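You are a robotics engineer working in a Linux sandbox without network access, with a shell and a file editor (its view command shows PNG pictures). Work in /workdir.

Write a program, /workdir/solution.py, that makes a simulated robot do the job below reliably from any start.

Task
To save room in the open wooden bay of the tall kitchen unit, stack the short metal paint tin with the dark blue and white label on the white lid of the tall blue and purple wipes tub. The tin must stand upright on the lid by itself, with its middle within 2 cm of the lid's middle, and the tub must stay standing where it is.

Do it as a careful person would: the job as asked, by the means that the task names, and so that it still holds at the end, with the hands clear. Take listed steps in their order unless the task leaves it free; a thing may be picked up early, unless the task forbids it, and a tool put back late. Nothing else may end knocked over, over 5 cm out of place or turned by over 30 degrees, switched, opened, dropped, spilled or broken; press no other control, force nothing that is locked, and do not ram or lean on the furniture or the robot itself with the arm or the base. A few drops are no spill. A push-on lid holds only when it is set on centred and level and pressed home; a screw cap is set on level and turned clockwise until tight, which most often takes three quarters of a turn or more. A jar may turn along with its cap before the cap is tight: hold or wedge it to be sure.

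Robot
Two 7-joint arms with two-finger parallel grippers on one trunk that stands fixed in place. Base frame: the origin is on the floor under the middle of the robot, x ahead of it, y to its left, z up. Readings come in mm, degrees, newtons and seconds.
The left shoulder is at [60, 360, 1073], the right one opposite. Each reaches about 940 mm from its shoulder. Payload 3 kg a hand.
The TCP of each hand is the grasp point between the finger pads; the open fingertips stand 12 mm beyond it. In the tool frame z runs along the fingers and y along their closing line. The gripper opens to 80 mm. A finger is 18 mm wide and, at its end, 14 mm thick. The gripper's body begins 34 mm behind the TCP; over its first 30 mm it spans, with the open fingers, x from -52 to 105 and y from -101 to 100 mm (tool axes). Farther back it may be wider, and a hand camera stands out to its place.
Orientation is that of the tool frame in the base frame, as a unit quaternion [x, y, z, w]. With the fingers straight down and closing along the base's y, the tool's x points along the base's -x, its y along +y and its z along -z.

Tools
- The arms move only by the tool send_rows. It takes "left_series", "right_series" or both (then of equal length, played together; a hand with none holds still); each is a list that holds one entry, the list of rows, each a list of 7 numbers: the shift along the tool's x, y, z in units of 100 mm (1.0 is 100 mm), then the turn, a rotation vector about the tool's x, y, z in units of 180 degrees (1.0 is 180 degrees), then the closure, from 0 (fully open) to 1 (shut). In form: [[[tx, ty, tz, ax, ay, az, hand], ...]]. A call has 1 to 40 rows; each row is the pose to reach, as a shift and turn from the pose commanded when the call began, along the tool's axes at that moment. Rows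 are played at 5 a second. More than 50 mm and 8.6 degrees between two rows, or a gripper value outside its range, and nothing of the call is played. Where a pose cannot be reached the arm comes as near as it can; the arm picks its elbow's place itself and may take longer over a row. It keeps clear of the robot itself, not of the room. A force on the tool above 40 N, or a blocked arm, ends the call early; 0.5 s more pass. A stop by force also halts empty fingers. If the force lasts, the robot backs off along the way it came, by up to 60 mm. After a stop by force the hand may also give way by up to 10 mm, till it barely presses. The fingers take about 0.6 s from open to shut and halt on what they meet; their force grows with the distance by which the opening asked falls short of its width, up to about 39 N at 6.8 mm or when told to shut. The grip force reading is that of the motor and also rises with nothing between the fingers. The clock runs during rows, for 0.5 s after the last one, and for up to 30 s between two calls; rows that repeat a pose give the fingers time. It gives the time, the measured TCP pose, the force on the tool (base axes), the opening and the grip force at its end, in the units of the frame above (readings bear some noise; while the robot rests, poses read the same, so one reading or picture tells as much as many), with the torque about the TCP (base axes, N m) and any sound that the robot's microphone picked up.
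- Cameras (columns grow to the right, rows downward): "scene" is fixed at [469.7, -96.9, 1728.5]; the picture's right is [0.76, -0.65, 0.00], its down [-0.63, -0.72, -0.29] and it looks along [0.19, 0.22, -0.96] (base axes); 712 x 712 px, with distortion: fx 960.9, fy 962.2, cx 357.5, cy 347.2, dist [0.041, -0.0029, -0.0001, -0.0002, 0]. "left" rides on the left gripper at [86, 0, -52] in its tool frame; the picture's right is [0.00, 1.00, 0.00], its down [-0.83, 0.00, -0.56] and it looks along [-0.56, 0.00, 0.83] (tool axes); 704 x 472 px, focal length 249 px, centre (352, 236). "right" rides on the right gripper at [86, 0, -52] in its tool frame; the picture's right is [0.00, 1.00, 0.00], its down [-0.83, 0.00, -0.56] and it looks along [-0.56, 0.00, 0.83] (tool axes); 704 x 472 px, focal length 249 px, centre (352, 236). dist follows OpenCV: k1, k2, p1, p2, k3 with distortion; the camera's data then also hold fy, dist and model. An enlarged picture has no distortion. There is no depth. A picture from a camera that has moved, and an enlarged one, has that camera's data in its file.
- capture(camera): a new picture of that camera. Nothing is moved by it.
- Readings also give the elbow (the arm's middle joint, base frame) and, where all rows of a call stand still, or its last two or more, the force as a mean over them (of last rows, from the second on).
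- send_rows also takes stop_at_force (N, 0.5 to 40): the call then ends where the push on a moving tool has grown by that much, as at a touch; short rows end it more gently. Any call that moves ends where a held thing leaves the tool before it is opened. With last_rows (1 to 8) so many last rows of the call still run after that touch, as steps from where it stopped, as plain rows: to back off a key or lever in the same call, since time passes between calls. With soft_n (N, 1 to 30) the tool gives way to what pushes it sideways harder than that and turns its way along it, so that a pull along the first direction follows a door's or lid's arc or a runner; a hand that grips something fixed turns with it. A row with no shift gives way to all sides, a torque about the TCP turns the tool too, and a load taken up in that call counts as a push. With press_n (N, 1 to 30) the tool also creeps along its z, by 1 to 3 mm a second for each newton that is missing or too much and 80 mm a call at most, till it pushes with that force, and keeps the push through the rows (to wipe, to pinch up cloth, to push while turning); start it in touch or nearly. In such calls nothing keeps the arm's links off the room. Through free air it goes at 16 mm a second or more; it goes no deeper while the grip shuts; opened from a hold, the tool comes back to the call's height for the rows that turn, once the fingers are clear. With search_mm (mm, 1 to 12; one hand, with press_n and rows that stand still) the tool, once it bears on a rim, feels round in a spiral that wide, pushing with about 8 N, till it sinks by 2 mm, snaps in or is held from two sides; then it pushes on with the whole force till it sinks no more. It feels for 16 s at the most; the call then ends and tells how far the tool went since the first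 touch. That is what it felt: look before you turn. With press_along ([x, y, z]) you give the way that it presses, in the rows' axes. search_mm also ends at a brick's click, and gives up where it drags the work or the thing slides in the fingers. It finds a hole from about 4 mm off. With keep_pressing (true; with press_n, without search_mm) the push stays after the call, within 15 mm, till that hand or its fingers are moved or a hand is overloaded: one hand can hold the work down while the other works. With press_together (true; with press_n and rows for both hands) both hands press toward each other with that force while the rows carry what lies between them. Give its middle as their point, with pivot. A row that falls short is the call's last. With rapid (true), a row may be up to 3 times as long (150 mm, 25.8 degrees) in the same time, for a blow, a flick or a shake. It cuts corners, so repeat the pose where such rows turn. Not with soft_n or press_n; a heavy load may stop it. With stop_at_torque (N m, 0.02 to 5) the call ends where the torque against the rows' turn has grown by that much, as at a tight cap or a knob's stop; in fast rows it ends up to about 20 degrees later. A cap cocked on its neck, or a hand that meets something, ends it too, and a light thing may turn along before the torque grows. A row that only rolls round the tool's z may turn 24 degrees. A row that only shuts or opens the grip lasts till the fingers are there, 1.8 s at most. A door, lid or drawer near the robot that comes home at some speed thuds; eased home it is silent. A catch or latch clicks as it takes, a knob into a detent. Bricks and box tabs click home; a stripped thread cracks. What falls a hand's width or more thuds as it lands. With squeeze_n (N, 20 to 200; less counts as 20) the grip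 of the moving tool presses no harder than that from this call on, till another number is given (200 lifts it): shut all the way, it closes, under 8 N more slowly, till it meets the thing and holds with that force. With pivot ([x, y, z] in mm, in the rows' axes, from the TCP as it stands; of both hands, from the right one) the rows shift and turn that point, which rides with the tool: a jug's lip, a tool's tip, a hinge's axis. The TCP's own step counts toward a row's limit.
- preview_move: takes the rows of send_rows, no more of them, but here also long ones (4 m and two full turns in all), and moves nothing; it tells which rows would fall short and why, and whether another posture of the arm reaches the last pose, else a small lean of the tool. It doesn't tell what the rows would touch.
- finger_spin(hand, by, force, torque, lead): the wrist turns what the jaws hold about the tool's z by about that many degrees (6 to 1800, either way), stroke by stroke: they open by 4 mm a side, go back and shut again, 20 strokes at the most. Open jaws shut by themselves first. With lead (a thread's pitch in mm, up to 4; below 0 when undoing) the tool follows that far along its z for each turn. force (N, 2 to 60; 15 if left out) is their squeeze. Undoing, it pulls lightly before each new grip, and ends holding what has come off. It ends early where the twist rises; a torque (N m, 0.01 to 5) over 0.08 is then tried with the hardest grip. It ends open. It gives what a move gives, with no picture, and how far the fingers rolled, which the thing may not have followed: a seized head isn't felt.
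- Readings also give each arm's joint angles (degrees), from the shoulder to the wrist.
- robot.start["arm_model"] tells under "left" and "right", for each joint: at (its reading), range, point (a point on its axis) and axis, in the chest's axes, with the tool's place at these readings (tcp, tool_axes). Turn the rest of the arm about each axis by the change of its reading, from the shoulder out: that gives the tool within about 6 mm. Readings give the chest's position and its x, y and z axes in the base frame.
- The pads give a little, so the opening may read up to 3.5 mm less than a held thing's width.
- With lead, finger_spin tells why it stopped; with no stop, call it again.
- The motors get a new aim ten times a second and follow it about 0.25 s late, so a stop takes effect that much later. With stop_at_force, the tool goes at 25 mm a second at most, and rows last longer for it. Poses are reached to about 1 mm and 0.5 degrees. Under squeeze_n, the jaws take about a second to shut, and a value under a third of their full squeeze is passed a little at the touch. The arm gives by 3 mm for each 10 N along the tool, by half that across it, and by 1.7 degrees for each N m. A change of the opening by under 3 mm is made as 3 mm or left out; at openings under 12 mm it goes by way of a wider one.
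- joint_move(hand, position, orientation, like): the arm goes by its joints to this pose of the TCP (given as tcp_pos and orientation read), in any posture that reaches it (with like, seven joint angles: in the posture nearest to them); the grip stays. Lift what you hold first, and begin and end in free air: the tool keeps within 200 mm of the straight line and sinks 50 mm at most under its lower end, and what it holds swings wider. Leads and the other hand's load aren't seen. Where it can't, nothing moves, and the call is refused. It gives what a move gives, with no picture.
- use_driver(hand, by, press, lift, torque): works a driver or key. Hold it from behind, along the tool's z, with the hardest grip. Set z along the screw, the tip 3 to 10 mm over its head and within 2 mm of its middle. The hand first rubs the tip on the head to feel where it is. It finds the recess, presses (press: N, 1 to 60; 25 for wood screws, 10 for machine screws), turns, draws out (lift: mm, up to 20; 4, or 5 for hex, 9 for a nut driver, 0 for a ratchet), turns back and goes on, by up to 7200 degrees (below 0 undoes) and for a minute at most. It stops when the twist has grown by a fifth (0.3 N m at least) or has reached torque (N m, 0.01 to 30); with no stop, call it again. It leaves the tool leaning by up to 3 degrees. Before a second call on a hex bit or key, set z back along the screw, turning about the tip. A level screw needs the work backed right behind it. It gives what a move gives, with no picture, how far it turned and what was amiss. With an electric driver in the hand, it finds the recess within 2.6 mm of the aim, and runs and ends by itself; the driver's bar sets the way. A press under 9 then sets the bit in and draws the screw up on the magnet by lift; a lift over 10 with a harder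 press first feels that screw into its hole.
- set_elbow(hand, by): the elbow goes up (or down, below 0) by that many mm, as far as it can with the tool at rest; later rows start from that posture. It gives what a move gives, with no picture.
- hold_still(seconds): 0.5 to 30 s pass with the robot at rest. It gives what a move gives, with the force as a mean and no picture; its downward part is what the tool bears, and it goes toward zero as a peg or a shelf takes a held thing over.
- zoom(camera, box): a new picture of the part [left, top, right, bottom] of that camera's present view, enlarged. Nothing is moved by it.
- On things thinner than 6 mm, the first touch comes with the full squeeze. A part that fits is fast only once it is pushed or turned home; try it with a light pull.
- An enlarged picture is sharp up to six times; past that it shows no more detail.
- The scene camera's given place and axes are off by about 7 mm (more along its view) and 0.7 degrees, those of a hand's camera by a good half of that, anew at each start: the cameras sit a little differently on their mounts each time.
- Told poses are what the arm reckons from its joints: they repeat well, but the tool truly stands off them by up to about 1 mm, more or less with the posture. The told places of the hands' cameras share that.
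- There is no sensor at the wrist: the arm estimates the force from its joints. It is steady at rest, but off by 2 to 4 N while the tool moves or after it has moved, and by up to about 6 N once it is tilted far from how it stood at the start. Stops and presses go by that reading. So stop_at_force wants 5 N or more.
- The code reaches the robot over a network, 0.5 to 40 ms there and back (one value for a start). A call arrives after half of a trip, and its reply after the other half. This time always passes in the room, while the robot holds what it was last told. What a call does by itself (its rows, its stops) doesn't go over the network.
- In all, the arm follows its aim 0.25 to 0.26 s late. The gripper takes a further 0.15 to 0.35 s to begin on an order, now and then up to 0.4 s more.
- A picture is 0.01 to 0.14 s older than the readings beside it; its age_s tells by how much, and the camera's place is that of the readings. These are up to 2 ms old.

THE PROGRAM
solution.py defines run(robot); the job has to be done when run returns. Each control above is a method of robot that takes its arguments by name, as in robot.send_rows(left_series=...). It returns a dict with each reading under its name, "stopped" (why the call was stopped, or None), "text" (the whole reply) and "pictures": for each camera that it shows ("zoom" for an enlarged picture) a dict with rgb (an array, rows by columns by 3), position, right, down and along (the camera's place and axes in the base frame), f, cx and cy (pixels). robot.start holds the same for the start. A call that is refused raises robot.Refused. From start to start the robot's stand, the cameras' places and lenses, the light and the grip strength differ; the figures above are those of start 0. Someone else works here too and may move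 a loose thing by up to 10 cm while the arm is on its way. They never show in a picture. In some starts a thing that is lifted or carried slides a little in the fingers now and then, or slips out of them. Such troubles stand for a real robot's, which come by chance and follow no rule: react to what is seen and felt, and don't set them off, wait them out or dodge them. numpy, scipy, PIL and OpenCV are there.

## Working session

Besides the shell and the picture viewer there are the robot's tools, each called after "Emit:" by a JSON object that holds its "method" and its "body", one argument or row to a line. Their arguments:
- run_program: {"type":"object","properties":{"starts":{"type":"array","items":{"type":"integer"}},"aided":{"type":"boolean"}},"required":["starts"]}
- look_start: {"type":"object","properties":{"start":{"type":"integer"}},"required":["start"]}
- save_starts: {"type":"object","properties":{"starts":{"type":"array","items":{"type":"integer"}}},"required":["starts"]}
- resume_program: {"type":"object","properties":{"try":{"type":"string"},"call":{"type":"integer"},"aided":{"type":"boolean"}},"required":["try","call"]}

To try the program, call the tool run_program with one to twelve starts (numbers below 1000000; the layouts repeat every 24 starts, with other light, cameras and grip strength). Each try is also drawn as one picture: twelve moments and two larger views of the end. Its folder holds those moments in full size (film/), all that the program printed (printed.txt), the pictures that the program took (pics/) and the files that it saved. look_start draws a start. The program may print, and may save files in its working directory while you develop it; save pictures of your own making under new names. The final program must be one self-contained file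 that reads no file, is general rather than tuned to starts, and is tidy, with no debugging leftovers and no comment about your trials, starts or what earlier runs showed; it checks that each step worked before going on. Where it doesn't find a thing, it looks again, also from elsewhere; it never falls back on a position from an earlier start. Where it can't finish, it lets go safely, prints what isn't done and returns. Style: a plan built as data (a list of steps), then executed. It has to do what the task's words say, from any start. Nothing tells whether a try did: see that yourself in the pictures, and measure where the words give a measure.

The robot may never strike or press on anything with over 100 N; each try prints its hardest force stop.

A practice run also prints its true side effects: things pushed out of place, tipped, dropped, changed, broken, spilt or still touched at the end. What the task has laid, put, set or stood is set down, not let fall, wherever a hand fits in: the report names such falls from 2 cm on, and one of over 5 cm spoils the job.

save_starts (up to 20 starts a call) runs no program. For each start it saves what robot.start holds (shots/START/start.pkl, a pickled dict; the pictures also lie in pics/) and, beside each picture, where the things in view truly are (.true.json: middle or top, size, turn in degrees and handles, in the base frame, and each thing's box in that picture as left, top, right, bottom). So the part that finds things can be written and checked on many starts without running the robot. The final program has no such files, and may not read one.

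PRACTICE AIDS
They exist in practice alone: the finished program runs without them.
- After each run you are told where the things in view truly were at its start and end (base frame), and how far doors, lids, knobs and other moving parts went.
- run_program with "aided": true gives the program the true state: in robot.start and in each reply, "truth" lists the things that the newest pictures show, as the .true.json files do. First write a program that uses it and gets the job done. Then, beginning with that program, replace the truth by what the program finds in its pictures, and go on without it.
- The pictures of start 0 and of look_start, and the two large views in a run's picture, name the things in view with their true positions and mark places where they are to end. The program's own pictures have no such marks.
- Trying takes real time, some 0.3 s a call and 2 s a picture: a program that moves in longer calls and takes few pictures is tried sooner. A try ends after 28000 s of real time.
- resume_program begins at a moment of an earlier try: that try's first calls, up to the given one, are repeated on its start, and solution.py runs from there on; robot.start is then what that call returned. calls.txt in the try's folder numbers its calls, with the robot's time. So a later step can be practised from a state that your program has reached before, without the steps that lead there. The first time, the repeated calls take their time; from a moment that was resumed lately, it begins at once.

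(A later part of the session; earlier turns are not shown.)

View /workdir/dbg/a.png

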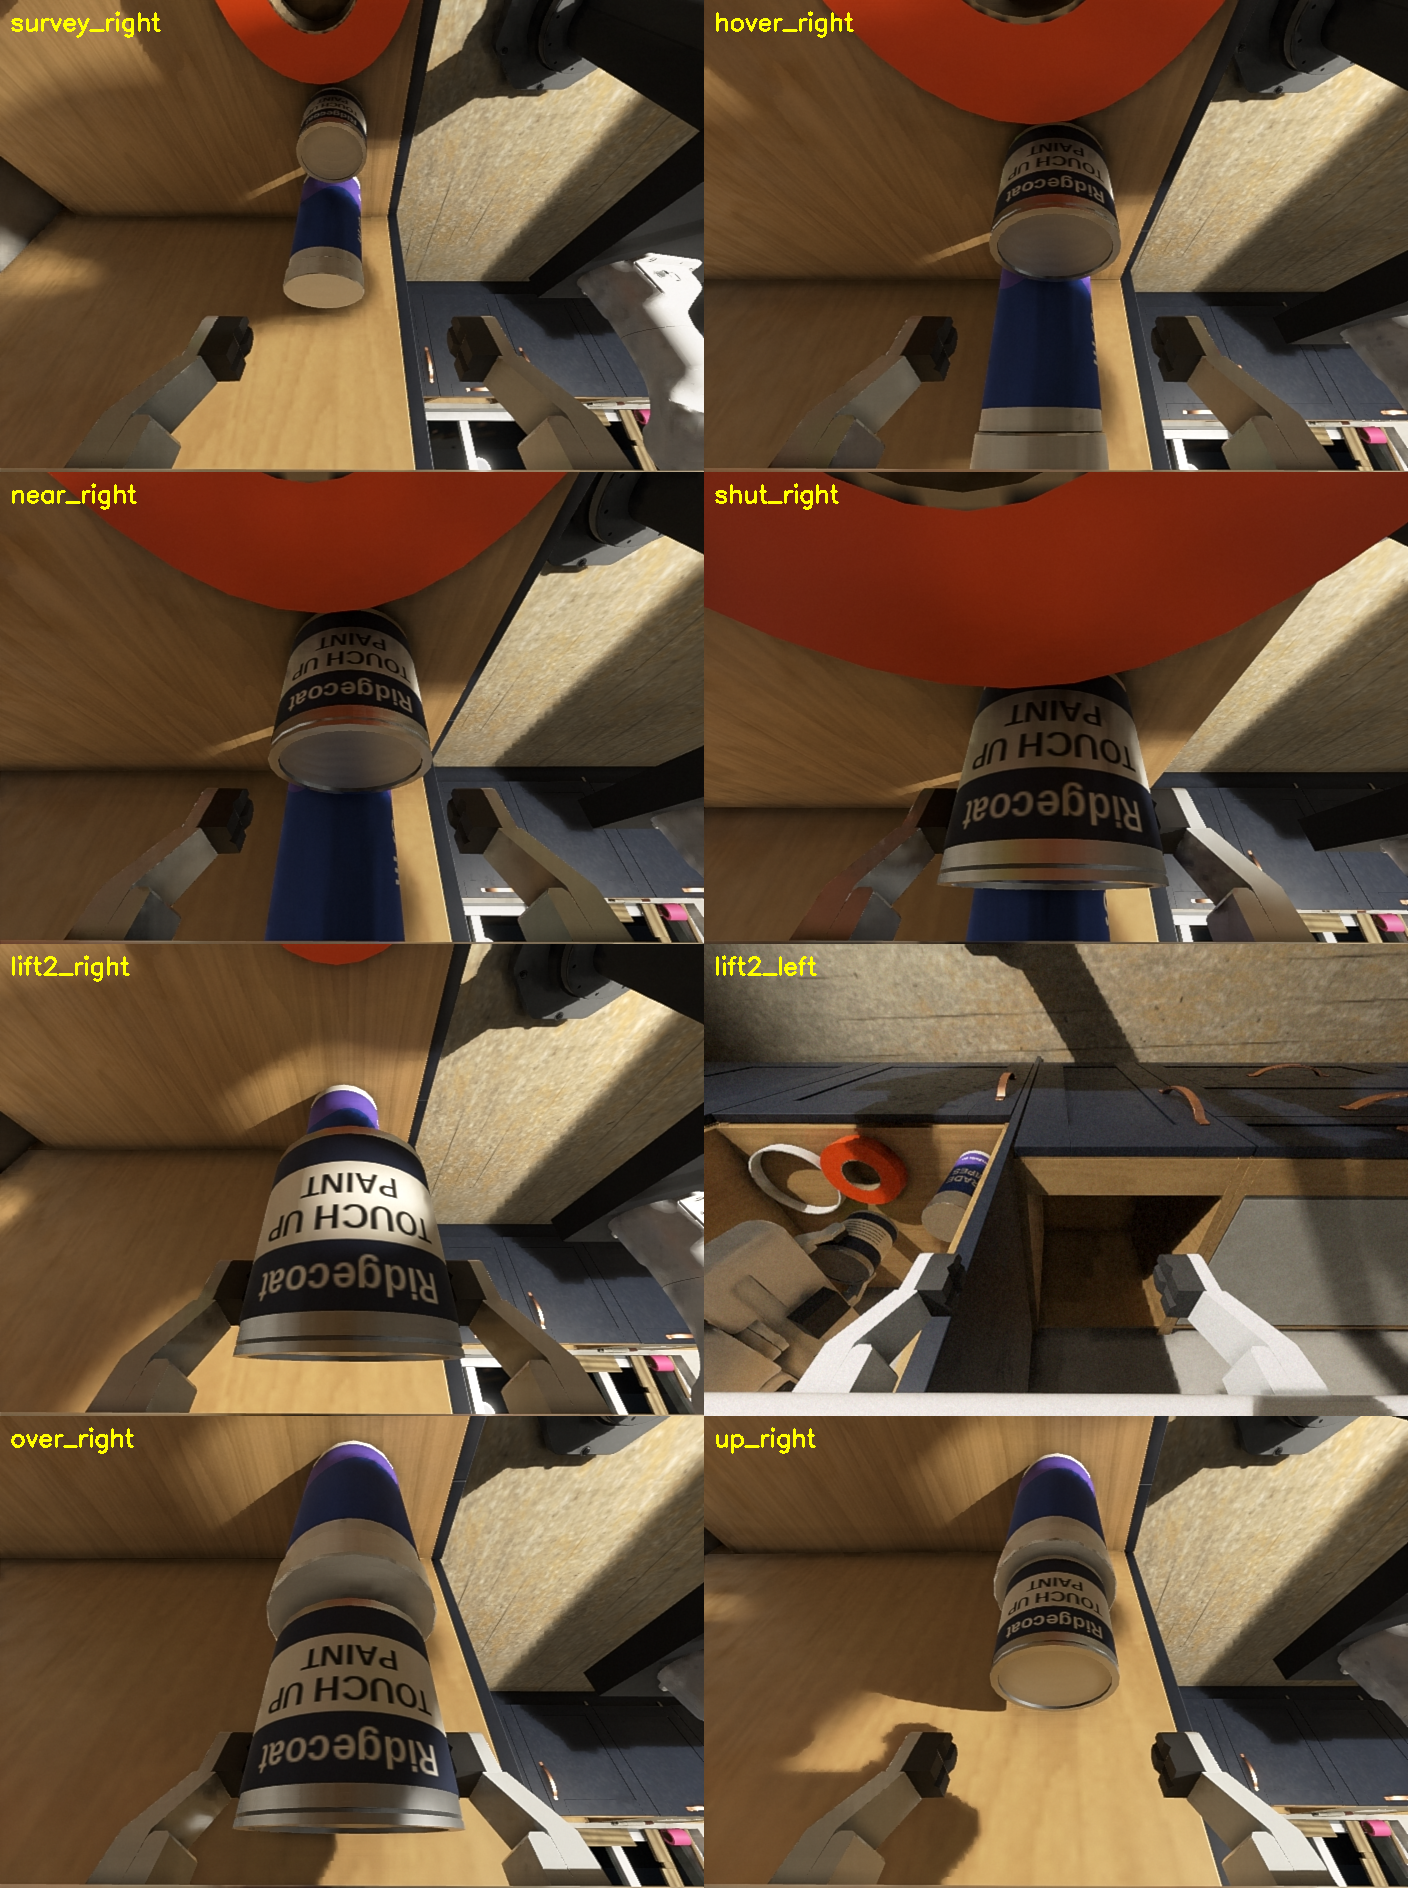

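Emit:
{"method": "run_program", "body": {
  "starts": [1,2,3,4,5,6,7,8,9,11,16,21],
  "aided": true
}}

```text
start 1: the program ran to its end; ended at 22 s after 40 calls; force stops 0; side effects: none; picture: runs/004_start1/film.png
truly, at the start (base frame, mm): touch up paint tin middle [660.0, -75.0, 786.0], turned 0.0 degrees; wipes tub middle [670.0, 30.0, 835.0], turned -110.0 degrees; tape roll middle [670.0, -200.0, 766.0], turned 0.0 degrees; edging coil middle [700.0, -360.0, 760.0], turned 0.0 degrees; mitre glue pot middle [830.0, -250.0, 792.0], turned 0.0 degrees
truly, at the end (base frame, mm): touch up paint tin middle [670.0, 30.0, 956.0], turned 0.0 degrees; wipes tub middle [670.0, 30.0, 835.0], turned -110.0 degrees; tape roll middle [670.0, -200.0, 766.0], turned 0.0 degrees; mitre glue pot middle [830.0, -250.0, 792.0], turned 0.0 degrees
truly, parts that move: oven base door turns from 0 (shut) to 105 (open) degrees: 0 at the start, 0 to 0 on the way, 0 at the end
 row 12 (right hand): the force on the tool changed by as much as was asked; the commanded pose now lies on the row's line, as far along as the tool got
open 19.6 [671.0, 29.7, 973.7] [0.4, -1.9, 0.3] [0.27, 0.01, 0.15] 79.9 0.0 None [] [20.3, 32.5, 11.4, 90.4, 12.7, 49.3, -68.0] [278.1, -261.9, 1295.8] [([670.0, 30.0, 956.0], 0), ([670.0, 30.0, 835.0], 0)]
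open_right 19.6 [671.0, 29.7, 973.7] [0.4, -1.9, 0.3] [0.27, 0.01, 0.15] 79.9 0.0 None ['right'] [20.3, 32.5, 11.4, 90.4, 12.7, 49.3, -68.0] [278.1, -261.9, 1295.8] [([670.0, 30.0, 956.0], 0), ([670.0, 30.0, 835.0], 0)]
open_scene 19.6 [671.0, 29.7, 973.7] [0.4, -1.9, 0.3] [0.27, 0.01, 0.15] 79.9 0.0 None ['scene'] [20.3, 32.5, 11.4, 90.4, 12.7, 49.3, -68.0] [278.1, -261.9, 1295.8] [([670.0, 30.0, 956.0], 0), ([670.0, 30.0, 835.0], 0)]
up 20.7 [670.5, 7.5, 1039.9] [-0.1, -1.2, -1.0] [0.14, 0.06, -0.02] 79.9 0.1 None [] [18.2, 26.6, 11.7, 89.7, 12.9, 56.2, -68.2] [258.1, -278.1, 1319.1] [([670.0, 30.0, 956.0], 0), ([670.0, 30.0, 835.0], 0)]
up_right 20.7 [670.5, 7.5, 1039.9] [-0.1, -1.2, -1.0] [0.14, 0.06, -0.02] 79.9 0.1 None ['right'] [18.2, 26.6, 11.7, 89.7, 12.9, 56.2, -68.2] [258.1, -278.1, 1319.1] [([670.0, 30.0, 956.0], 0), ([670.0, 30.0, 835.0], 0)]
up_scene 20.7 [670.5, 7.5, 1039.9] [-0.1, -1.2, -1.0] [0.14, 0.06, -0.02] 79.9 0.1 None ['scene'] [18.2, 26.6, 11.7, 89.7, 12.9, 56.2, -68.2] [258.1, -278.1, 1319.1] [([670.0, 30.0, 956.0], 0), ([670.0, 30.0, 835.0], 0)]
away 22.1 [651.7, -70.2, 1103.4] [1.4, -0.5, -0.6] [0.19, 0.11, 0.09] 79.9 0.0 None [] [12.2, 14.7, 11.0, 97.3, 15.9, 62.2, -74.4] [211.0, -311.2, 1358.1] [([670.0, 30.0, 956.0], 0), ([670.0, 30.0, 835.0], 0)]
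away_right 22.1 [651.7, -70.2, 1103.4] [1.4, -0.5, -0.6] [0.19, 0.11, 0.09] 79.9 0.0 None ['right'] [12.2, 14.7, 11.0, 97.3, 15.9, 62.2, -74.4] [211.0, -311.2, 1358.1] [([670.0, 30.0, 956.0], 0), ([670.0, 30.0, 835.0], 0)]
away_scene 22.1 [651.7, -70.2, 1103.4] [1.4, -0.5, -0.6] [0.19, 0.11, 0.09] 79.9 0.0 None ['scene'] [12.2, 14.7, 11.0, 97.3, 15.9, 62.2, -74.4] [211.0, -311.2, 1358.1] [([670.0, 30.0, 956.0], 0), ([670.0, 30.0, 835.0], 0)]
away_left 22.1 [651.7, -70.2, 1103.4] [1.4, -0.5, -0.6] [0.19, 0.11, 0.09] 79.9 0.0 None ['left'] [12.2, 14.7, 11.0, 97.3, 15.9, 62.2, -74.4] [211.0, -311.2, 1358.1] [([670.0, 30.0, 956.0], 0), ([670.0, 30.0, 835.0], 0)]
## set stopped in row 12 (right hand): the force on the tool changed by as much as was asked; the commanded pose now lies on the row's line, as far along as the tool got []

start 2: the program ran to its end; ended at 23 s after 40 calls; force stops 0; side effects: none; picture: runs/004_start2/film.png
truly, at the start (base frame, mm): touch up paint tin middle [660.0, -25.0, 786.0], turned 0.0 degrees; wipes tub middle [670.0, 80.0, 835.0], turned -110.0 degrees; tape roll middle [670.0, -150.0, 766.0], turned 0.0 degrees; edging coil middle [700.0, -310.0, 760.0], turned 0.0 degrees
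truly, at the end (base frame, mm): touch up paint tin middle [670.0, 80.0, 956.0], turned 0.0 degrees; wipes tub middle [670.0, 80.0, 835.0], turned -110.0 degrees; tape roll middle [670.0, -150.0, 766.0], turned 0.0 degrees; mitre glue pot middle [830.0, -200.0, 792.0], turned 0.0 degrees
truly, parts that move: oven base door turns from 0 (shut) to 105 (open) degrees: 0 at the start, 0 to 0 on the way, 0 at the end
]
stopped in row 12 (right hand): the force on the tool changed by as much as was asked; the commanded pose now lies on the row's line, as far along as the tool got
open 20.1 [669.8, 80.4, 974.4] [1.3, 0.7, -2.4] [0.13, 0.22, 0.05] 80.1 0.1 None [] [21.7, 37.6, 14.8, 83.0, 7.8, 50.6, -61.6] [290.1, -245.9, 1274.9] [([670.0, 80.0, 956.0], 0), ([670.0, 80.0, 835.0], 0)]
open_right 20.1 [669.8, 80.4, 974.4] [1.3, 0.7, -2.4] [0.13, 0.22, 0.05] 80.1 0.1 None ['right'] [21.7, 37.6, 14.8, 83.0, 7.8, 50.6, -61.6] [290.1, -245.9, 1274.9] [([670.0, 80.0, 956.0], 0), ([670.0, 80.0, 835.0], 0)]
open_scene 20.1 [669.8, 80.4, 974.4] [1.3, 0.7, -2.4] [0.13, 0.22, 0.05] 80.1 0.1 None ['scene'] [21.7, 37.6, 14.8, 83.0, 7.8, 50.6, -61.6] [290.1, -245.9, 1274.9] [([670.0, 80.0, 956.0], 0), ([670.0, 80.0, 835.0], 0)]
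up 21.3 [669.3, 58.4, 1040.5] [1.7, 0.7, -1.7] [0.02, 0.24, 0.09] 80.1 0.0 None [] [19.3, 31.7, 15.5, 82.6, 8.5, 57.3, -62.5] [273.2, -261.9, 1299.9] [([670.0, 80.0, 956.0], 0), ([670.0, 80.0, 835.0], 0)]
up_right 21.3 [669.3, 58.4, 1040.5] [1.7, 0.7, -1.7] [0.02, 0.24, 0.09] 80.1 0.0 None ['right'] [19.3, 31.7, 15.5, 82.6, 8.5, 57.3, -62.5] [273.2, -261.9, 1299.9] [([670.0, 80.0, 956.0], 0), ([670.0, 80.0, 835.0], 0)]
up_scene 21.3 [669.3, 58.4, 1040.5] [1.7, 0.7, -1.7] [0.02, 0.24, 0.09] 80.1 0.0 None ['scene'] [19.3, 31.7, 15.5, 82.6, 8.5, 57.3, -62.5] [273.2, -261.9, 1299.9] [([670.0, 80.0, 956.0], 0), ([670.0, 80.0, 835.0], 0)]
away 22.8 [650.3, -19.1, 1104.3] [-1.2, 1.3, -3.5] [0.17, -0.02, 0.0] 80.1 0.0 None [] [12.8, 18.7, 15.7, 92.2, 12.4, 62.1, -67.7] [227.2, -299.1, 1347.0] [([670.0, 80.0, 956.0], 0), ([670.0, 80.0, 835.0], 0)]
away_right 22.8 [650.3, -19.1, 1104.3] [-1.2, 1.3, -3.5] [0.17, -0.02, 0.0] 80.1 0.0 None ['right'] [12.8, 18.7, 15.7, 92.2, 12.4, 62.1, -67.7] [227.2, -299.1, 1347.0] [([670.0, 80.0, 956.0], 0), ([670.0, 80.0, 835.0], 0)]
away_scene 22.8 [650.3, -19.1, 1104.3] [-1.2, 1.3, -3.5] [0.17, -0.02, 0.0] 80.1 0.0 None ['scene'] [12.8, 18.7, 15.7, 92.2, 12.4, 62.1, -67.7] [227.2, -299.1, 1347.0] [([670.0, 80.0, 956.0], 0), ([670.0, 80.0, 835.0], 0)]
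away_left 22.8 [650.3, -19.1, 1104.3] [-1.2, 1.3, -3.5] [0.17, -0.02, 0.0] 80.1 0.0 None ['left'] [12.8, 18.7, 15.7, 92.2, 12.4, 62.1, -67.7] [227.2, -299.1, 1347.0] [([670.0, 80.0, 956.0], 0), ([670.0, 80.0, 835.0], 0)]
## set stopped in row 12 (right hand): the force on the tool changed by as much as was asked; the commanded pose now lies on the row's line, as far along as the tool got []

start 3: the program ran to its end; ended at 24 s after 40 calls; force stops 0; side effects: none; picture: runs/004_start3/film.png
truly, at the start (base frame, mm): touch up paint tin middle [710.0, -25.0, 786.0], turned 0.0 degrees; wipes tub middle [720.0, 80.0, 835.0], turned -110.0 degrees; tape roll middle [720.0, -150.0, 766.0], turned 0.0 degrees; edging coil middle [750.0, -310.0, 760.0], turned 0.0 degrees; mitre glue pot middle [880.0, -200.0, 792.0], turned 0.0 degrees
truly, at the end (base frame, mm): touch up paint tin middle [720.0, 80.0, 956.0], turned 0.0 degrees; wipes tub middle [720.0, 80.0, 835.0], turned -110.0 degrees; tape roll middle [720.0, -150.0, 766.0], turned 0.0 degrees; mitre glue pot middle [880.0, -200.0, 792.0], turned 0.0 degrees
truly, parts that move: oven base door turns from 0 (shut) to 105 (open) degrees: 0 at the start, 0 to 0 on the way, 0 at the end
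0.0, 1.0]]
stopped in row 10 (right hand): the force on the tool changed by as much as was asked; the commanded pose now lies on the row's line, as far along as the tool got
open 20.9 [719.1, 79.8, 974.8] [1.7, -1.1, -0.6] [0.1, 0.34, 0.0] 80.0 0.1 None [] [19.3, 47.6, 18.0, 66.5, 2.3, 57.8, -60.6] [322.0, -240.9, 1228.0] [([720.0, 80.0, 956.0], 0), ([720.0, 80.0, 835.0], 0)]
open_right 20.9 [719.1, 79.8, 974.8] [1.7, -1.1, -0.6] [0.1, 0.34, 0.0] 80.0 0.1 None ['right'] [19.3, 47.6, 18.0, 66.5, 2.3, 57.8, -60.6] [322.0, -240.9, 1228.0] [([720.0, 80.0, 956.0], 0), ([720.0, 80.0, 835.0], 0)]
open_scene 20.9 [719.1, 79.8, 974.8] [1.7, -1.1, -0.6] [0.1, 0.34, 0.0] 80.0 0.1 None ['scene'] [19.3, 47.6, 18.0, 66.5, 2.3, 57.8, -60.6] [322.0, -240.9, 1228.0] [([720.0, 80.0, 956.0], 0), ([720.0, 80.0, 835.0], 0)]
up 22.1 [720.1, 59.6, 1040.8] [0.2, -0.5, -0.5] [0.23, -0.08, -0.1] 80.0 0.0 None [] [17.1, 42.6, 18.9, 65.3, 3.4, 64.2, -61.1] [312.0, -254.0, 1253.1] [([720.0, 80.0, 956.0], 0), ([720.0, 80.0, 835.0], 0)]
up_right 22.1 [720.1, 59.6, 1040.8] [0.2, -0.5, -0.5] [0.23, -0.08, -0.1] 80.0 0.0 None ['right'] [17.1, 42.6, 18.9, 65.3, 3.4, 64.2, -61.1] [312.0, -254.0, 1253.1] [([720.0, 80.0, 956.0], 0), ([720.0, 80.0, 835.0], 0)]
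up_scene 22.1 [720.1, 59.6, 1040.8] [0.2, -0.5, -0.5] [0.23, -0.08, -0.1] 80.0 0.0 None ['scene'] [17.1, 42.6, 18.9, 65.3, 3.4, 64.2, -61.1] [312.0, -254.0, 1253.1] [([720.0, 80.0, 956.0], 0), ([720.0, 80.0, 835.0], 0)]
away 23.6 [699.9, -19.7, 1104.9] [0.0, -0.1, 0.8] [0.05, 0.06, 0.06] 80.0 0.0 None [] [9.0, 28.5, 20.0, 78.4, 7.5, 66.8, -66.3] [272.1, -298.0, 1313.9] [([720.0, 80.0, 956.0], 0), ([720.0, 80.0, 835.0], 0)]
away_right 23.6 [699.9, -19.7, 1104.9] [0.0, -0.1, 0.8] [0.05, 0.06, 0.06] 80.0 0.0 None ['right'] [9.0, 28.5, 20.0, 78.4, 7.5, 66.8, -66.3] [272.1, -298.0, 1313.9] [([720.0, 80.0, 956.0], 0), ([720.0, 80.0, 835.0], 0)]
away_scene 23.6 [699.9, -19.7, 1104.9] [0.0, -0.1, 0.8] [0.05, 0.06, 0.06] 80.0 0.0 None ['scene'] [9.0, 28.5, 20.0, 78.4, 7.5, 66.8, -66.3] [272.1, -298.0, 1313.9] [([720.0, 80.0, 956.0], 0), ([720.0, 80.0, 835.0], 0)]
away_left 23.6 [699.9, -19.7, 1104.9] [0.0, -0.1, 0.8] [0.05, 0.06, 0.06] 80.0 0.0 None ['left'] [9.0, 28.5, 20.0, 78.4, 7.5, 66.8, -66.3] [272.1, -298.0, 1313.9] [([720.0, 80.0, 956.0], 0), ([720.0, 80.0, 835.0], 0)]
## set stopped in row 10 (right hand): the force on the tool changed by as much as was asked; the commanded pose now lies on the row's line, as far along as the tool got []

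start 4: the program ran to its end; ended at 22 s after 40 calls; force stops 0; side effects: none; picture: runs/004_start4/film.png
truly, at the start (base frame, mm): touch up paint tin middle [660.0, -75.0, 786.0], turned 0.0 degrees; wipes tub middle [670.0, 30.0, 835.0], turned -110.0 degrees; edging coil middle [700.0, -360.0, 760.0], turned 0.0 degrees; tape roll middle [670.0, -200.0, 766.0], turned 0.0 degrees; mitre glue pot middle [830.0, -250.0, 792.0], turned 0.0 degrees
truly, at the end (base frame, mm): touch up paint tin middle [670.0, 31.0, 956.0], turned 0.0 degrees; wipes tub middle [670.0, 30.0, 835.0], turned -110.0 degrees; tape roll middle [670.0, -200.0, 766.0], turned 0.0 degrees; mitre glue pot middle [830.0, -250.0, 792.0], turned 0.0 degrees
truly, parts that move: oven base door turns from 0 (shut) to 105 (open) degrees: 0 at the start, 0 to 0 on the way, 0 at the end
 row 11 (right hand): the force on the tool changed by as much as was asked; the commanded pose now lies on the row's line, as far along as the tool got
open 19.8 [670.9, 30.8, 974.7] [0.2, 1.3, -0.7] [-0.1, -0.12, 0.08] 80.0 0.2 None [] [18.7, 32.7, 13.5, 90.4, 11.1, 49.0, -67.0] [278.9, -265.2, 1296.0] [([670.0, 31.0, 956.0], 0), ([670.0, 30.0, 835.0], 0)]
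open_right 19.8 [670.9, 30.8, 974.7] [0.2, 1.3, -0.7] [-0.1, -0.12, 0.08] 80.0 0.2 None ['right'] [18.7, 32.7, 13.5, 90.4, 11.1, 49.0, -67.0] [278.9, -265.2, 1296.0] [([670.0, 31.0, 956.0], 0), ([670.0, 30.0, 835.0], 0)]
open_scene 19.8 [670.9, 30.8, 974.7] [0.2, 1.3, -0.7] [-0.1, -0.12, 0.08] 80.0 0.2 None ['scene'] [18.7, 32.7, 13.5, 90.4, 11.1, 49.0, -67.0] [278.9, -265.2, 1296.0] [([670.0, 31.0, 956.0], 0), ([670.0, 30.0, 835.0], 0)]
up 21.0 [670.7, 8.4, 1040.9] [0.2, 1.4, -0.1] [-0.02, 0.06, -0.09] 80.0 0.1 None [] [16.5, 26.7, 13.8, 89.7, 11.6, 56.0, -67.3] [259.0, -280.9, 1319.0] [([670.0, 31.0, 956.0], 0), ([670.0, 30.0, 835.0], 0)]
up_right 21.0 [670.7, 8.4, 1040.9] [0.2, 1.4, -0.1] [-0.02, 0.06, -0.09] 80.0 0.1 None ['right'] [16.5, 26.7, 13.8, 89.7, 11.6, 56.0, -67.3] [259.0, -280.9, 1319.0] [([670.0, 31.0, 956.0], 0), ([670.0, 30.0, 835.0], 0)]
up_scene 21.0 [670.7, 8.4, 1040.9] [0.2, 1.4, -0.1] [-0.02, 0.06, -0.09] 80.0 0.1 None ['scene'] [16.5, 26.7, 13.8, 89.7, 11.6, 56.0, -67.3] [259.0, -280.9, 1319.0] [([670.0, 31.0, 956.0], 0), ([670.0, 30.0, 835.0], 0)]
away 22.4 [651.0, -69.3, 1103.7] [0.9, 2.6, -1.1] [-0.19, -0.06, 0.1] 80.0 0.1 None [] [10.3, 14.7, 13.2, 97.4, 15.0, 61.9, -73.5] [211.9, -313.2, 1358.0] [([670.0, 31.0, 956.0], 0), ([670.0, 30.0, 835.0], 0)]
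away_right 22.4 [651.0, -69.3, 1103.7] [0.9, 2.6, -1.1] [-0.19, -0.06, 0.1] 80.0 0.1 None ['right'] [10.3, 14.7, 13.2, 97.4, 15.0, 61.9, -73.5] [211.9, -313.2, 1358.0] [([670.0, 31.0, 956.0], 0), ([670.0, 30.0, 835.0], 0)]
away_scene 22.4 [651.0, -69.3, 1103.7] [0.9, 2.6, -1.1] [-0.19, -0.06, 0.1] 80.0 0.1 None ['scene'] [10.3, 14.7, 13.2, 97.4, 15.0, 61.9, -73.5] [211.9, -313.2, 1358.0] [([670.0, 31.0, 956.0], 0), ([670.0, 30.0, 835.0], 0)]
away_left 22.4 [651.0, -69.3, 1103.7] [0.9, 2.6, -1.1] [-0.19, -0.06, 0.1] 80.0 0.1 None ['left'] [10.3, 14.7, 13.2, 97.4, 15.0, 61.9, -73.5] [211.9, -313.2, 1358.0] [([670.0, 31.0, 956.0], 0), ([670.0, 30.0, 835.0], 0)]
## set stopped in row 11 (right hand): the force on the tool changed by as much as was asked; the commanded pose now lies on the row's line, as far along as the tool got []

start 5: the program ran to its end; ended at 23 s after 40 calls; force stops 0; side effects: none; picture: runs/004_start5/film.png
truly, at the start (base frame, mm): touch up paint tin middle [660.0, -25.0, 786.0], turned 0.0 degrees; wipes tub middle [670.0, 80.0, 835.0], turned -110.0 degrees; tape roll middle [670.0, -150.0, 766.0], turned 0.0 degrees; edging coil middle [700.0, -310.0, 760.0], turned 0.0 degrees; mitre glue pot middle [830.0, -200.0, 792.0], turned 0.0 degrees
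truly, at the end (base frame, mm): touch up paint tin middle [670.0, 80.0, 956.0], turned 0.0 degrees; wipes tub middle [670.0, 80.0, 835.0], turned -110.0 degrees; tape roll middle [670.0, -150.0, 766.0], turned 0.0 degrees; mitre glue pot middle [830.0, -200.0, 792.0], turned 0.0 degrees
truly, parts that move: oven base door turns from 0 (shut) to 105 (open) degrees: 0 at the start, 0 to 0 on the way, 0 at the end
d in row 11 (right hand): the force on the tool changed by as much as was asked; the commanded pose now lies on the row's line, as far along as the tool got
open 20.2 [669.8, 81.3, 974.3] [-1.5, 1.4, 2.8] [-0.23, -0.16, -0.1] 80.0 0.0 None [] [22.2, 37.7, 14.3, 82.5, 8.2, 51.1, -61.6] [290.1, -244.0, 1274.1] [([670.0, 80.0, 956.0], 0), ([670.0, 80.0, 835.0], 0)]
open_right 20.2 [669.8, 81.3, 974.3] [-1.5, 1.4, 2.8] [-0.23, -0.16, -0.1] 80.0 0.0 None ['right'] [22.2, 37.7, 14.3, 82.5, 8.2, 51.1, -61.6] [290.1, -244.0, 1274.1] [([670.0, 80.0, 956.0], 0), ([670.0, 80.0, 835.0], 0)]
open_scene 20.2 [669.8, 81.3, 974.3] [-1.5, 1.4, 2.8] [-0.23, -0.16, -0.1] 80.0 0.0 None ['scene'] [22.2, 37.7, 14.3, 82.5, 8.2, 51.1, -61.6] [290.1, -244.0, 1274.1] [([670.0, 80.0, 956.0], 0), ([670.0, 80.0, 835.0], 0)]
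up 21.4 [669.8, 59.7, 1040.4] [-1.4, -0.6, 2.0] [0.01, 0.06, -0.02] 80.0 0.1 None [] [19.9, 31.8, 14.9, 82.3, 8.8, 57.5, -62.5] [273.1, -259.9, 1299.9] [([670.0, 80.0, 956.0], 0), ([670.0, 80.0, 835.0], 0)]
up_right 21.4 [669.8, 59.7, 1040.4] [-1.4, -0.6, 2.0] [0.01, 0.06, -0.02] 80.0 0.1 None ['right'] [19.9, 31.8, 14.9, 82.3, 8.8, 57.5, -62.5] [273.1, -259.9, 1299.9] [([670.0, 80.0, 956.0], 0), ([670.0, 80.0, 835.0], 0)]
up_scene 21.4 [669.8, 59.7, 1040.4] [-1.4, -0.6, 2.0] [0.01, 0.06, -0.02] 80.0 0.1 None ['scene'] [19.9, 31.8, 14.9, 82.3, 8.8, 57.5, -62.5] [273.1, -259.9, 1299.9] [([670.0, 80.0, 956.0], 0), ([670.0, 80.0, 835.0], 0)]
away 22.8 [649.7, -19.3, 1103.2] [-0.7, 0.4, 0.8] [0.0, -0.02, 0.03] 80.0 0.0 None [] [13.2, 18.4, 15.1, 92.8, 13.1, 61.6, -68.2] [226.1, -299.1, 1348.0] [([670.0, 80.0, 956.0], 0), ([670.0, 80.0, 835.0], 0)]
away_right 22.8 [649.7, -19.3, 1103.2] [-0.7, 0.4, 0.8] [0.0, -0.02, 0.03] 80.0 0.0 None ['right'] [13.2, 18.4, 15.1, 92.8, 13.1, 61.6, -68.2] [226.1, -299.1, 1348.0] [([670.0, 80.0, 956.0], 0), ([670.0, 80.0, 835.0], 0)]
away_scene 22.8 [649.7, -19.3, 1103.2] [-0.7, 0.4, 0.8] [0.0, -0.02, 0.03] 80.0 0.0 None ['scene'] [13.2, 18.4, 15.1, 92.8, 13.1, 61.6, -68.2] [226.1, -299.1, 1348.0] [([670.0, 80.0, 956.0], 0), ([670.0, 80.0, 835.0], 0)]
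away_left 22.8 [649.7, -19.3, 1103.2] [-0.7, 0.4, 0.8] [0.0, -0.02, 0.03] 80.0 0.0 None ['left'] [13.2, 18.4, 15.1, 92.8, 13.1, 61.6, -68.2] [226.1, -299.1, 1348.0] [([670.0, 80.0, 956.0], 0), ([670.0, 80.0, 835.0], 0)]
## set stopped in row 11 (right hand): the force on the tool changed by as much as was asked; the commanded pose now lies on the row's line, as far along as the tool got []

start 6: the program ran to its end; ended at 23 s after 40 calls; force stops 0; side effects: none; picture: runs/004_start6/film.png
truly, at the start (base frame, mm): touch up paint tin middle [710.0, -25.0, 786.0], turned 0.0 degrees; wipes tub middle [720.0, 80.0, 835.0], turned -110.0 degrees; edging coil middle [750.0, -310.0, 760.0], turned 0.0 degrees; tape roll middle [720.0, -150.0, 766.0], turned 0.0 degrees; mitre glue pot middle [880.0, -200.0, 792.0], turned 0.0 degrees
truly, at the end (base frame, mm): touch up paint tin middle [720.0, 80.0, 956.0], turned 0.0 degrees; wipes tub middle [720.0, 80.0, 835.0], turned -110.0 degrees; tape roll middle [720.0, -150.0, 766.0], turned 0.0 degrees; mitre glue pot middle [880.0, -200.0, 792.0], turned 0.0 degrees
truly, parts that move: oven base door turns from 0 (shut) to 105 (open) degrees: 0 at the start, 0 to 0 on the way, 0 at the end
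 in row 11 (right hand): the force on the tool changed by as much as was asked; the commanded pose now lies on the row's line, as far along as the tool got
open 20.4 [719.9, 80.2, 973.7] [0.0, 0.4, -1.0] [-0.05, 0.04, -0.07] 80.0 0.1 None [] [21.1, 47.4, 14.9, 66.4, 5.8, 57.8, -62.0] [319.9, -237.0, 1228.2] [([720.0, 80.0, 956.0], 0), ([720.0, 80.0, 835.0], 0)]
open_right 20.4 [719.9, 80.2, 973.7] [0.0, 0.4, -1.0] [-0.05, 0.04, -0.07] 80.0 0.1 None ['right'] [21.1, 47.4, 14.9, 66.4, 5.8, 57.8, -62.0] [319.9, -237.0, 1228.2] [([720.0, 80.0, 956.0], 0), ([720.0, 80.0, 835.0], 0)]
open_scene 20.4 [719.9, 80.2, 973.7] [0.0, 0.4, -1.0] [-0.05, 0.04, -0.07] 80.0 0.1 None ['scene'] [21.1, 47.4, 14.9, 66.4, 5.8, 57.8, -62.0] [319.9, -237.0, 1228.2] [([720.0, 80.0, 956.0], 0), ([720.0, 80.0, 835.0], 0)]
up 21.7 [719.6, 59.3, 1040.2] [-0.4, 1.0, -0.9] [-0.08, 0.0, 0.21] 80.0 0.1 None [] [19.7, 42.5, 15.1, 64.5, 5.5, 65.3, -62.0] [308.9, -248.0, 1252.0] [([720.0, 80.0, 956.0], 0), ([720.0, 80.0, 835.0], 0)]
up_right 21.7 [719.6, 59.3, 1040.2] [-0.4, 1.0, -0.9] [-0.08, 0.0, 0.21] 80.0 0.1 None ['right'] [19.7, 42.5, 15.1, 64.5, 5.5, 65.3, -62.0] [308.9, -248.0, 1252.0] [([720.0, 80.0, 956.0], 0), ([720.0, 80.0, 835.0], 0)]
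up_scene 21.7 [719.6, 59.3, 1040.2] [-0.4, 1.0, -0.9] [-0.08, 0.0, 0.21] 80.0 0.1 None ['scene'] [19.7, 42.5, 15.1, 64.5, 5.5, 65.3, -62.0] [308.9, -248.0, 1252.0] [([720.0, 80.0, 956.0], 0), ([720.0, 80.0, 835.0], 0)]
away 23.1 [699.5, -20.0, 1103.4] [0.8, -0.3, -1.2] [-0.03, 0.25, 0.11] 80.0 0.1 None [] [11.8, 27.7, 16.2, 79.3, 9.8, 66.1, -67.6] [268.0, -292.9, 1316.0] [([720.0, 80.0, 956.0], 0), ([720.0, 80.0, 835.0], 0)]
away_right 23.1 [699.5, -20.0, 1103.4] [0.8, -0.3, -1.2] [-0.03, 0.25, 0.11] 80.0 0.1 None ['right'] [11.8, 27.7, 16.2, 79.3, 9.8, 66.1, -67.6] [268.0, -292.9, 1316.0] [([720.0, 80.0, 956.0], 0), ([720.0, 80.0, 835.0], 0)]
away_scene 23.1 [699.5, -20.0, 1103.4] [0.8, -0.3, -1.2] [-0.03, 0.25, 0.11] 80.0 0.1 None ['scene'] [11.8, 27.7, 16.2, 79.3, 9.8, 66.1, -67.6] [268.0, -292.9, 1316.0] [([720.0, 80.0, 956.0], 0), ([720.0, 80.0, 835.0], 0)]
away_left 23.1 [699.5, -20.0, 1103.4] [0.8, -0.3, -1.2] [-0.03, 0.25, 0.11] 80.0 0.1 None ['left'] [11.8, 27.7, 16.2, 79.3, 9.8, 66.1, -67.6] [268.0, -292.9, 1316.0] [([720.0, 80.0, 956.0], 0), ([720.0, 80.0, 835.0], 0)]
## set stopped in row 11 (right hand): the force on the tool changed by as much as was asked; the commanded pose now lies on the row's line, as far along as the tool got []

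start 7: the program ran to its end; ended at 22 s after 40 calls; force stops 0; side effects: none; picture: runs/004_start7/film.png
truly, at the start (base frame, mm): touch up paint tin middle [660.0, -75.0, 786.0], turned 0.0 degrees; wipes tub middle [670.0, 30.0, 835.0], turned -110.0 degrees; tape roll middle [670.0, -200.0, 766.0], turned 0.0 degrees; edging coil middle [700.0, -360.0, 760.0], turned 0.0 degrees
truly, at the end (base frame, mm): touch up paint tin middle [671.0, 31.0, 956.0], turned 0.0 degrees; wipes tub middle [670.0, 30.0, 835.0], turned -110.0 degrees; tape roll middle [670.0, -200.0, 766.0], turned 0.0 degrees; mitre glue pot middle [830.0, -250.0, 792.0], turned 0.0 degrees
truly, parts that move: oven base door turns from 0 (shut) to 105 (open) degrees: 0 at the start, 0 to 0 on the way, 0 at the end
 in row 10 (right hand): the force on the tool changed by as much as was asked; the commanded pose now lies on the row's line, as far along as the tool got
open 19.4 [670.4, 30.1, 973.5] [-0.2, 0.7, 1.6] [0.17, -0.03, 0.11] 80.1 0.1 None [] [20.7, 32.3, 11.1, 90.9, 12.4, 48.6, -67.8] [275.9, -260.9, 1297.1] [([671.0, 31.0, 956.0], 0), ([670.0, 30.0, 835.0], 0)]
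open_right 19.4 [670.4, 30.1, 973.5] [-0.2, 0.7, 1.6] [0.17, -0.03, 0.11] 80.1 0.1 None ['right'] [20.7, 32.3, 11.1, 90.9, 12.4, 48.6, -67.8] [275.9, -260.9, 1297.1] [([671.0, 31.0, 956.0], 0), ([670.0, 30.0, 835.0], 0)]
open_scene 19.4 [670.4, 30.1, 973.5] [-0.2, 0.7, 1.6] [0.17, -0.03, 0.11] 80.1 0.1 None ['scene'] [20.7, 32.3, 11.1, 90.9, 12.4, 48.6, -67.8] [275.9, -260.9, 1297.1] [([671.0, 31.0, 956.0], 0), ([670.0, 30.0, 835.0], 0)]
up 20.7 [670.6, 8.1, 1039.2] [0.2, 0.0, -0.6] [0.33, -0.05, 0.15] 80.1 0.0 None [] [18.3, 26.9, 11.5, 89.2, 12.9, 56.8, -68.0] [258.9, -277.0, 1317.9] [([671.0, 31.0, 956.0], 0), ([670.0, 30.0, 835.0], 0)]
up_right 20.7 [670.6, 8.1, 1039.2] [0.2, 0.0, -0.6] [0.33, -0.05, 0.15] 80.1 0.0 None ['right'] [18.3, 26.9, 11.5, 89.2, 12.9, 56.8, -68.0] [258.9, -277.0, 1317.9] [([671.0, 31.0, 956.0], 0), ([670.0, 30.0, 835.0], 0)]
up_scene 20.7 [670.6, 8.1, 1039.2] [0.2, 0.0, -0.6] [0.33, -0.05, 0.15] 80.1 0.0 None ['scene'] [18.3, 26.9, 11.5, 89.2, 12.9, 56.8, -68.0] [258.9, -277.0, 1317.9] [([671.0, 31.0, 956.0], 0), ([670.0, 30.0, 835.0], 0)]
away 22.0 [650.8, -70.5, 1103.0] [-0.1, 1.1, -1.1] [0.29, -0.01, 0.1] 80.1 0.1 None [] [12.3, 14.4, 10.9, 97.8, 16.3, 61.8, -74.3] [210.0, -310.8, 1358.9] [([671.0, 31.0, 956.0], 0), ([670.0, 30.0, 835.0], 0)]
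away_right 22.0 [650.8, -70.5, 1103.0] [-0.1, 1.1, -1.1] [0.29, -0.01, 0.1] 80.1 0.1 None ['right'] [12.3, 14.4, 10.9, 97.8, 16.3, 61.8, -74.3] [210.0, -310.8, 1358.9] [([671.0, 31.0, 956.0], 0), ([670.0, 30.0, 835.0], 0)]
away_scene 22.0 [650.8, -70.5, 1103.0] [-0.1, 1.1, -1.1] [0.29, -0.01, 0.1] 80.1 0.1 None ['scene'] [12.3, 14.4, 10.9, 97.8, 16.3, 61.8, -74.3] [210.0, -310.8, 1358.9] [([671.0, 31.0, 956.0], 0), ([670.0, 30.0, 835.0], 0)]
away_left 22.0 [650.8, -70.5, 1103.0] [-0.1, 1.1, -1.1] [0.29, -0.01, 0.1] 80.1 0.1 None ['left'] [12.3, 14.4, 10.9, 97.8, 16.3, 61.8, -74.3] [210.0, -310.8, 1358.9] [([671.0, 31.0, 956.0], 0), ([670.0, 30.0, 835.0], 0)]
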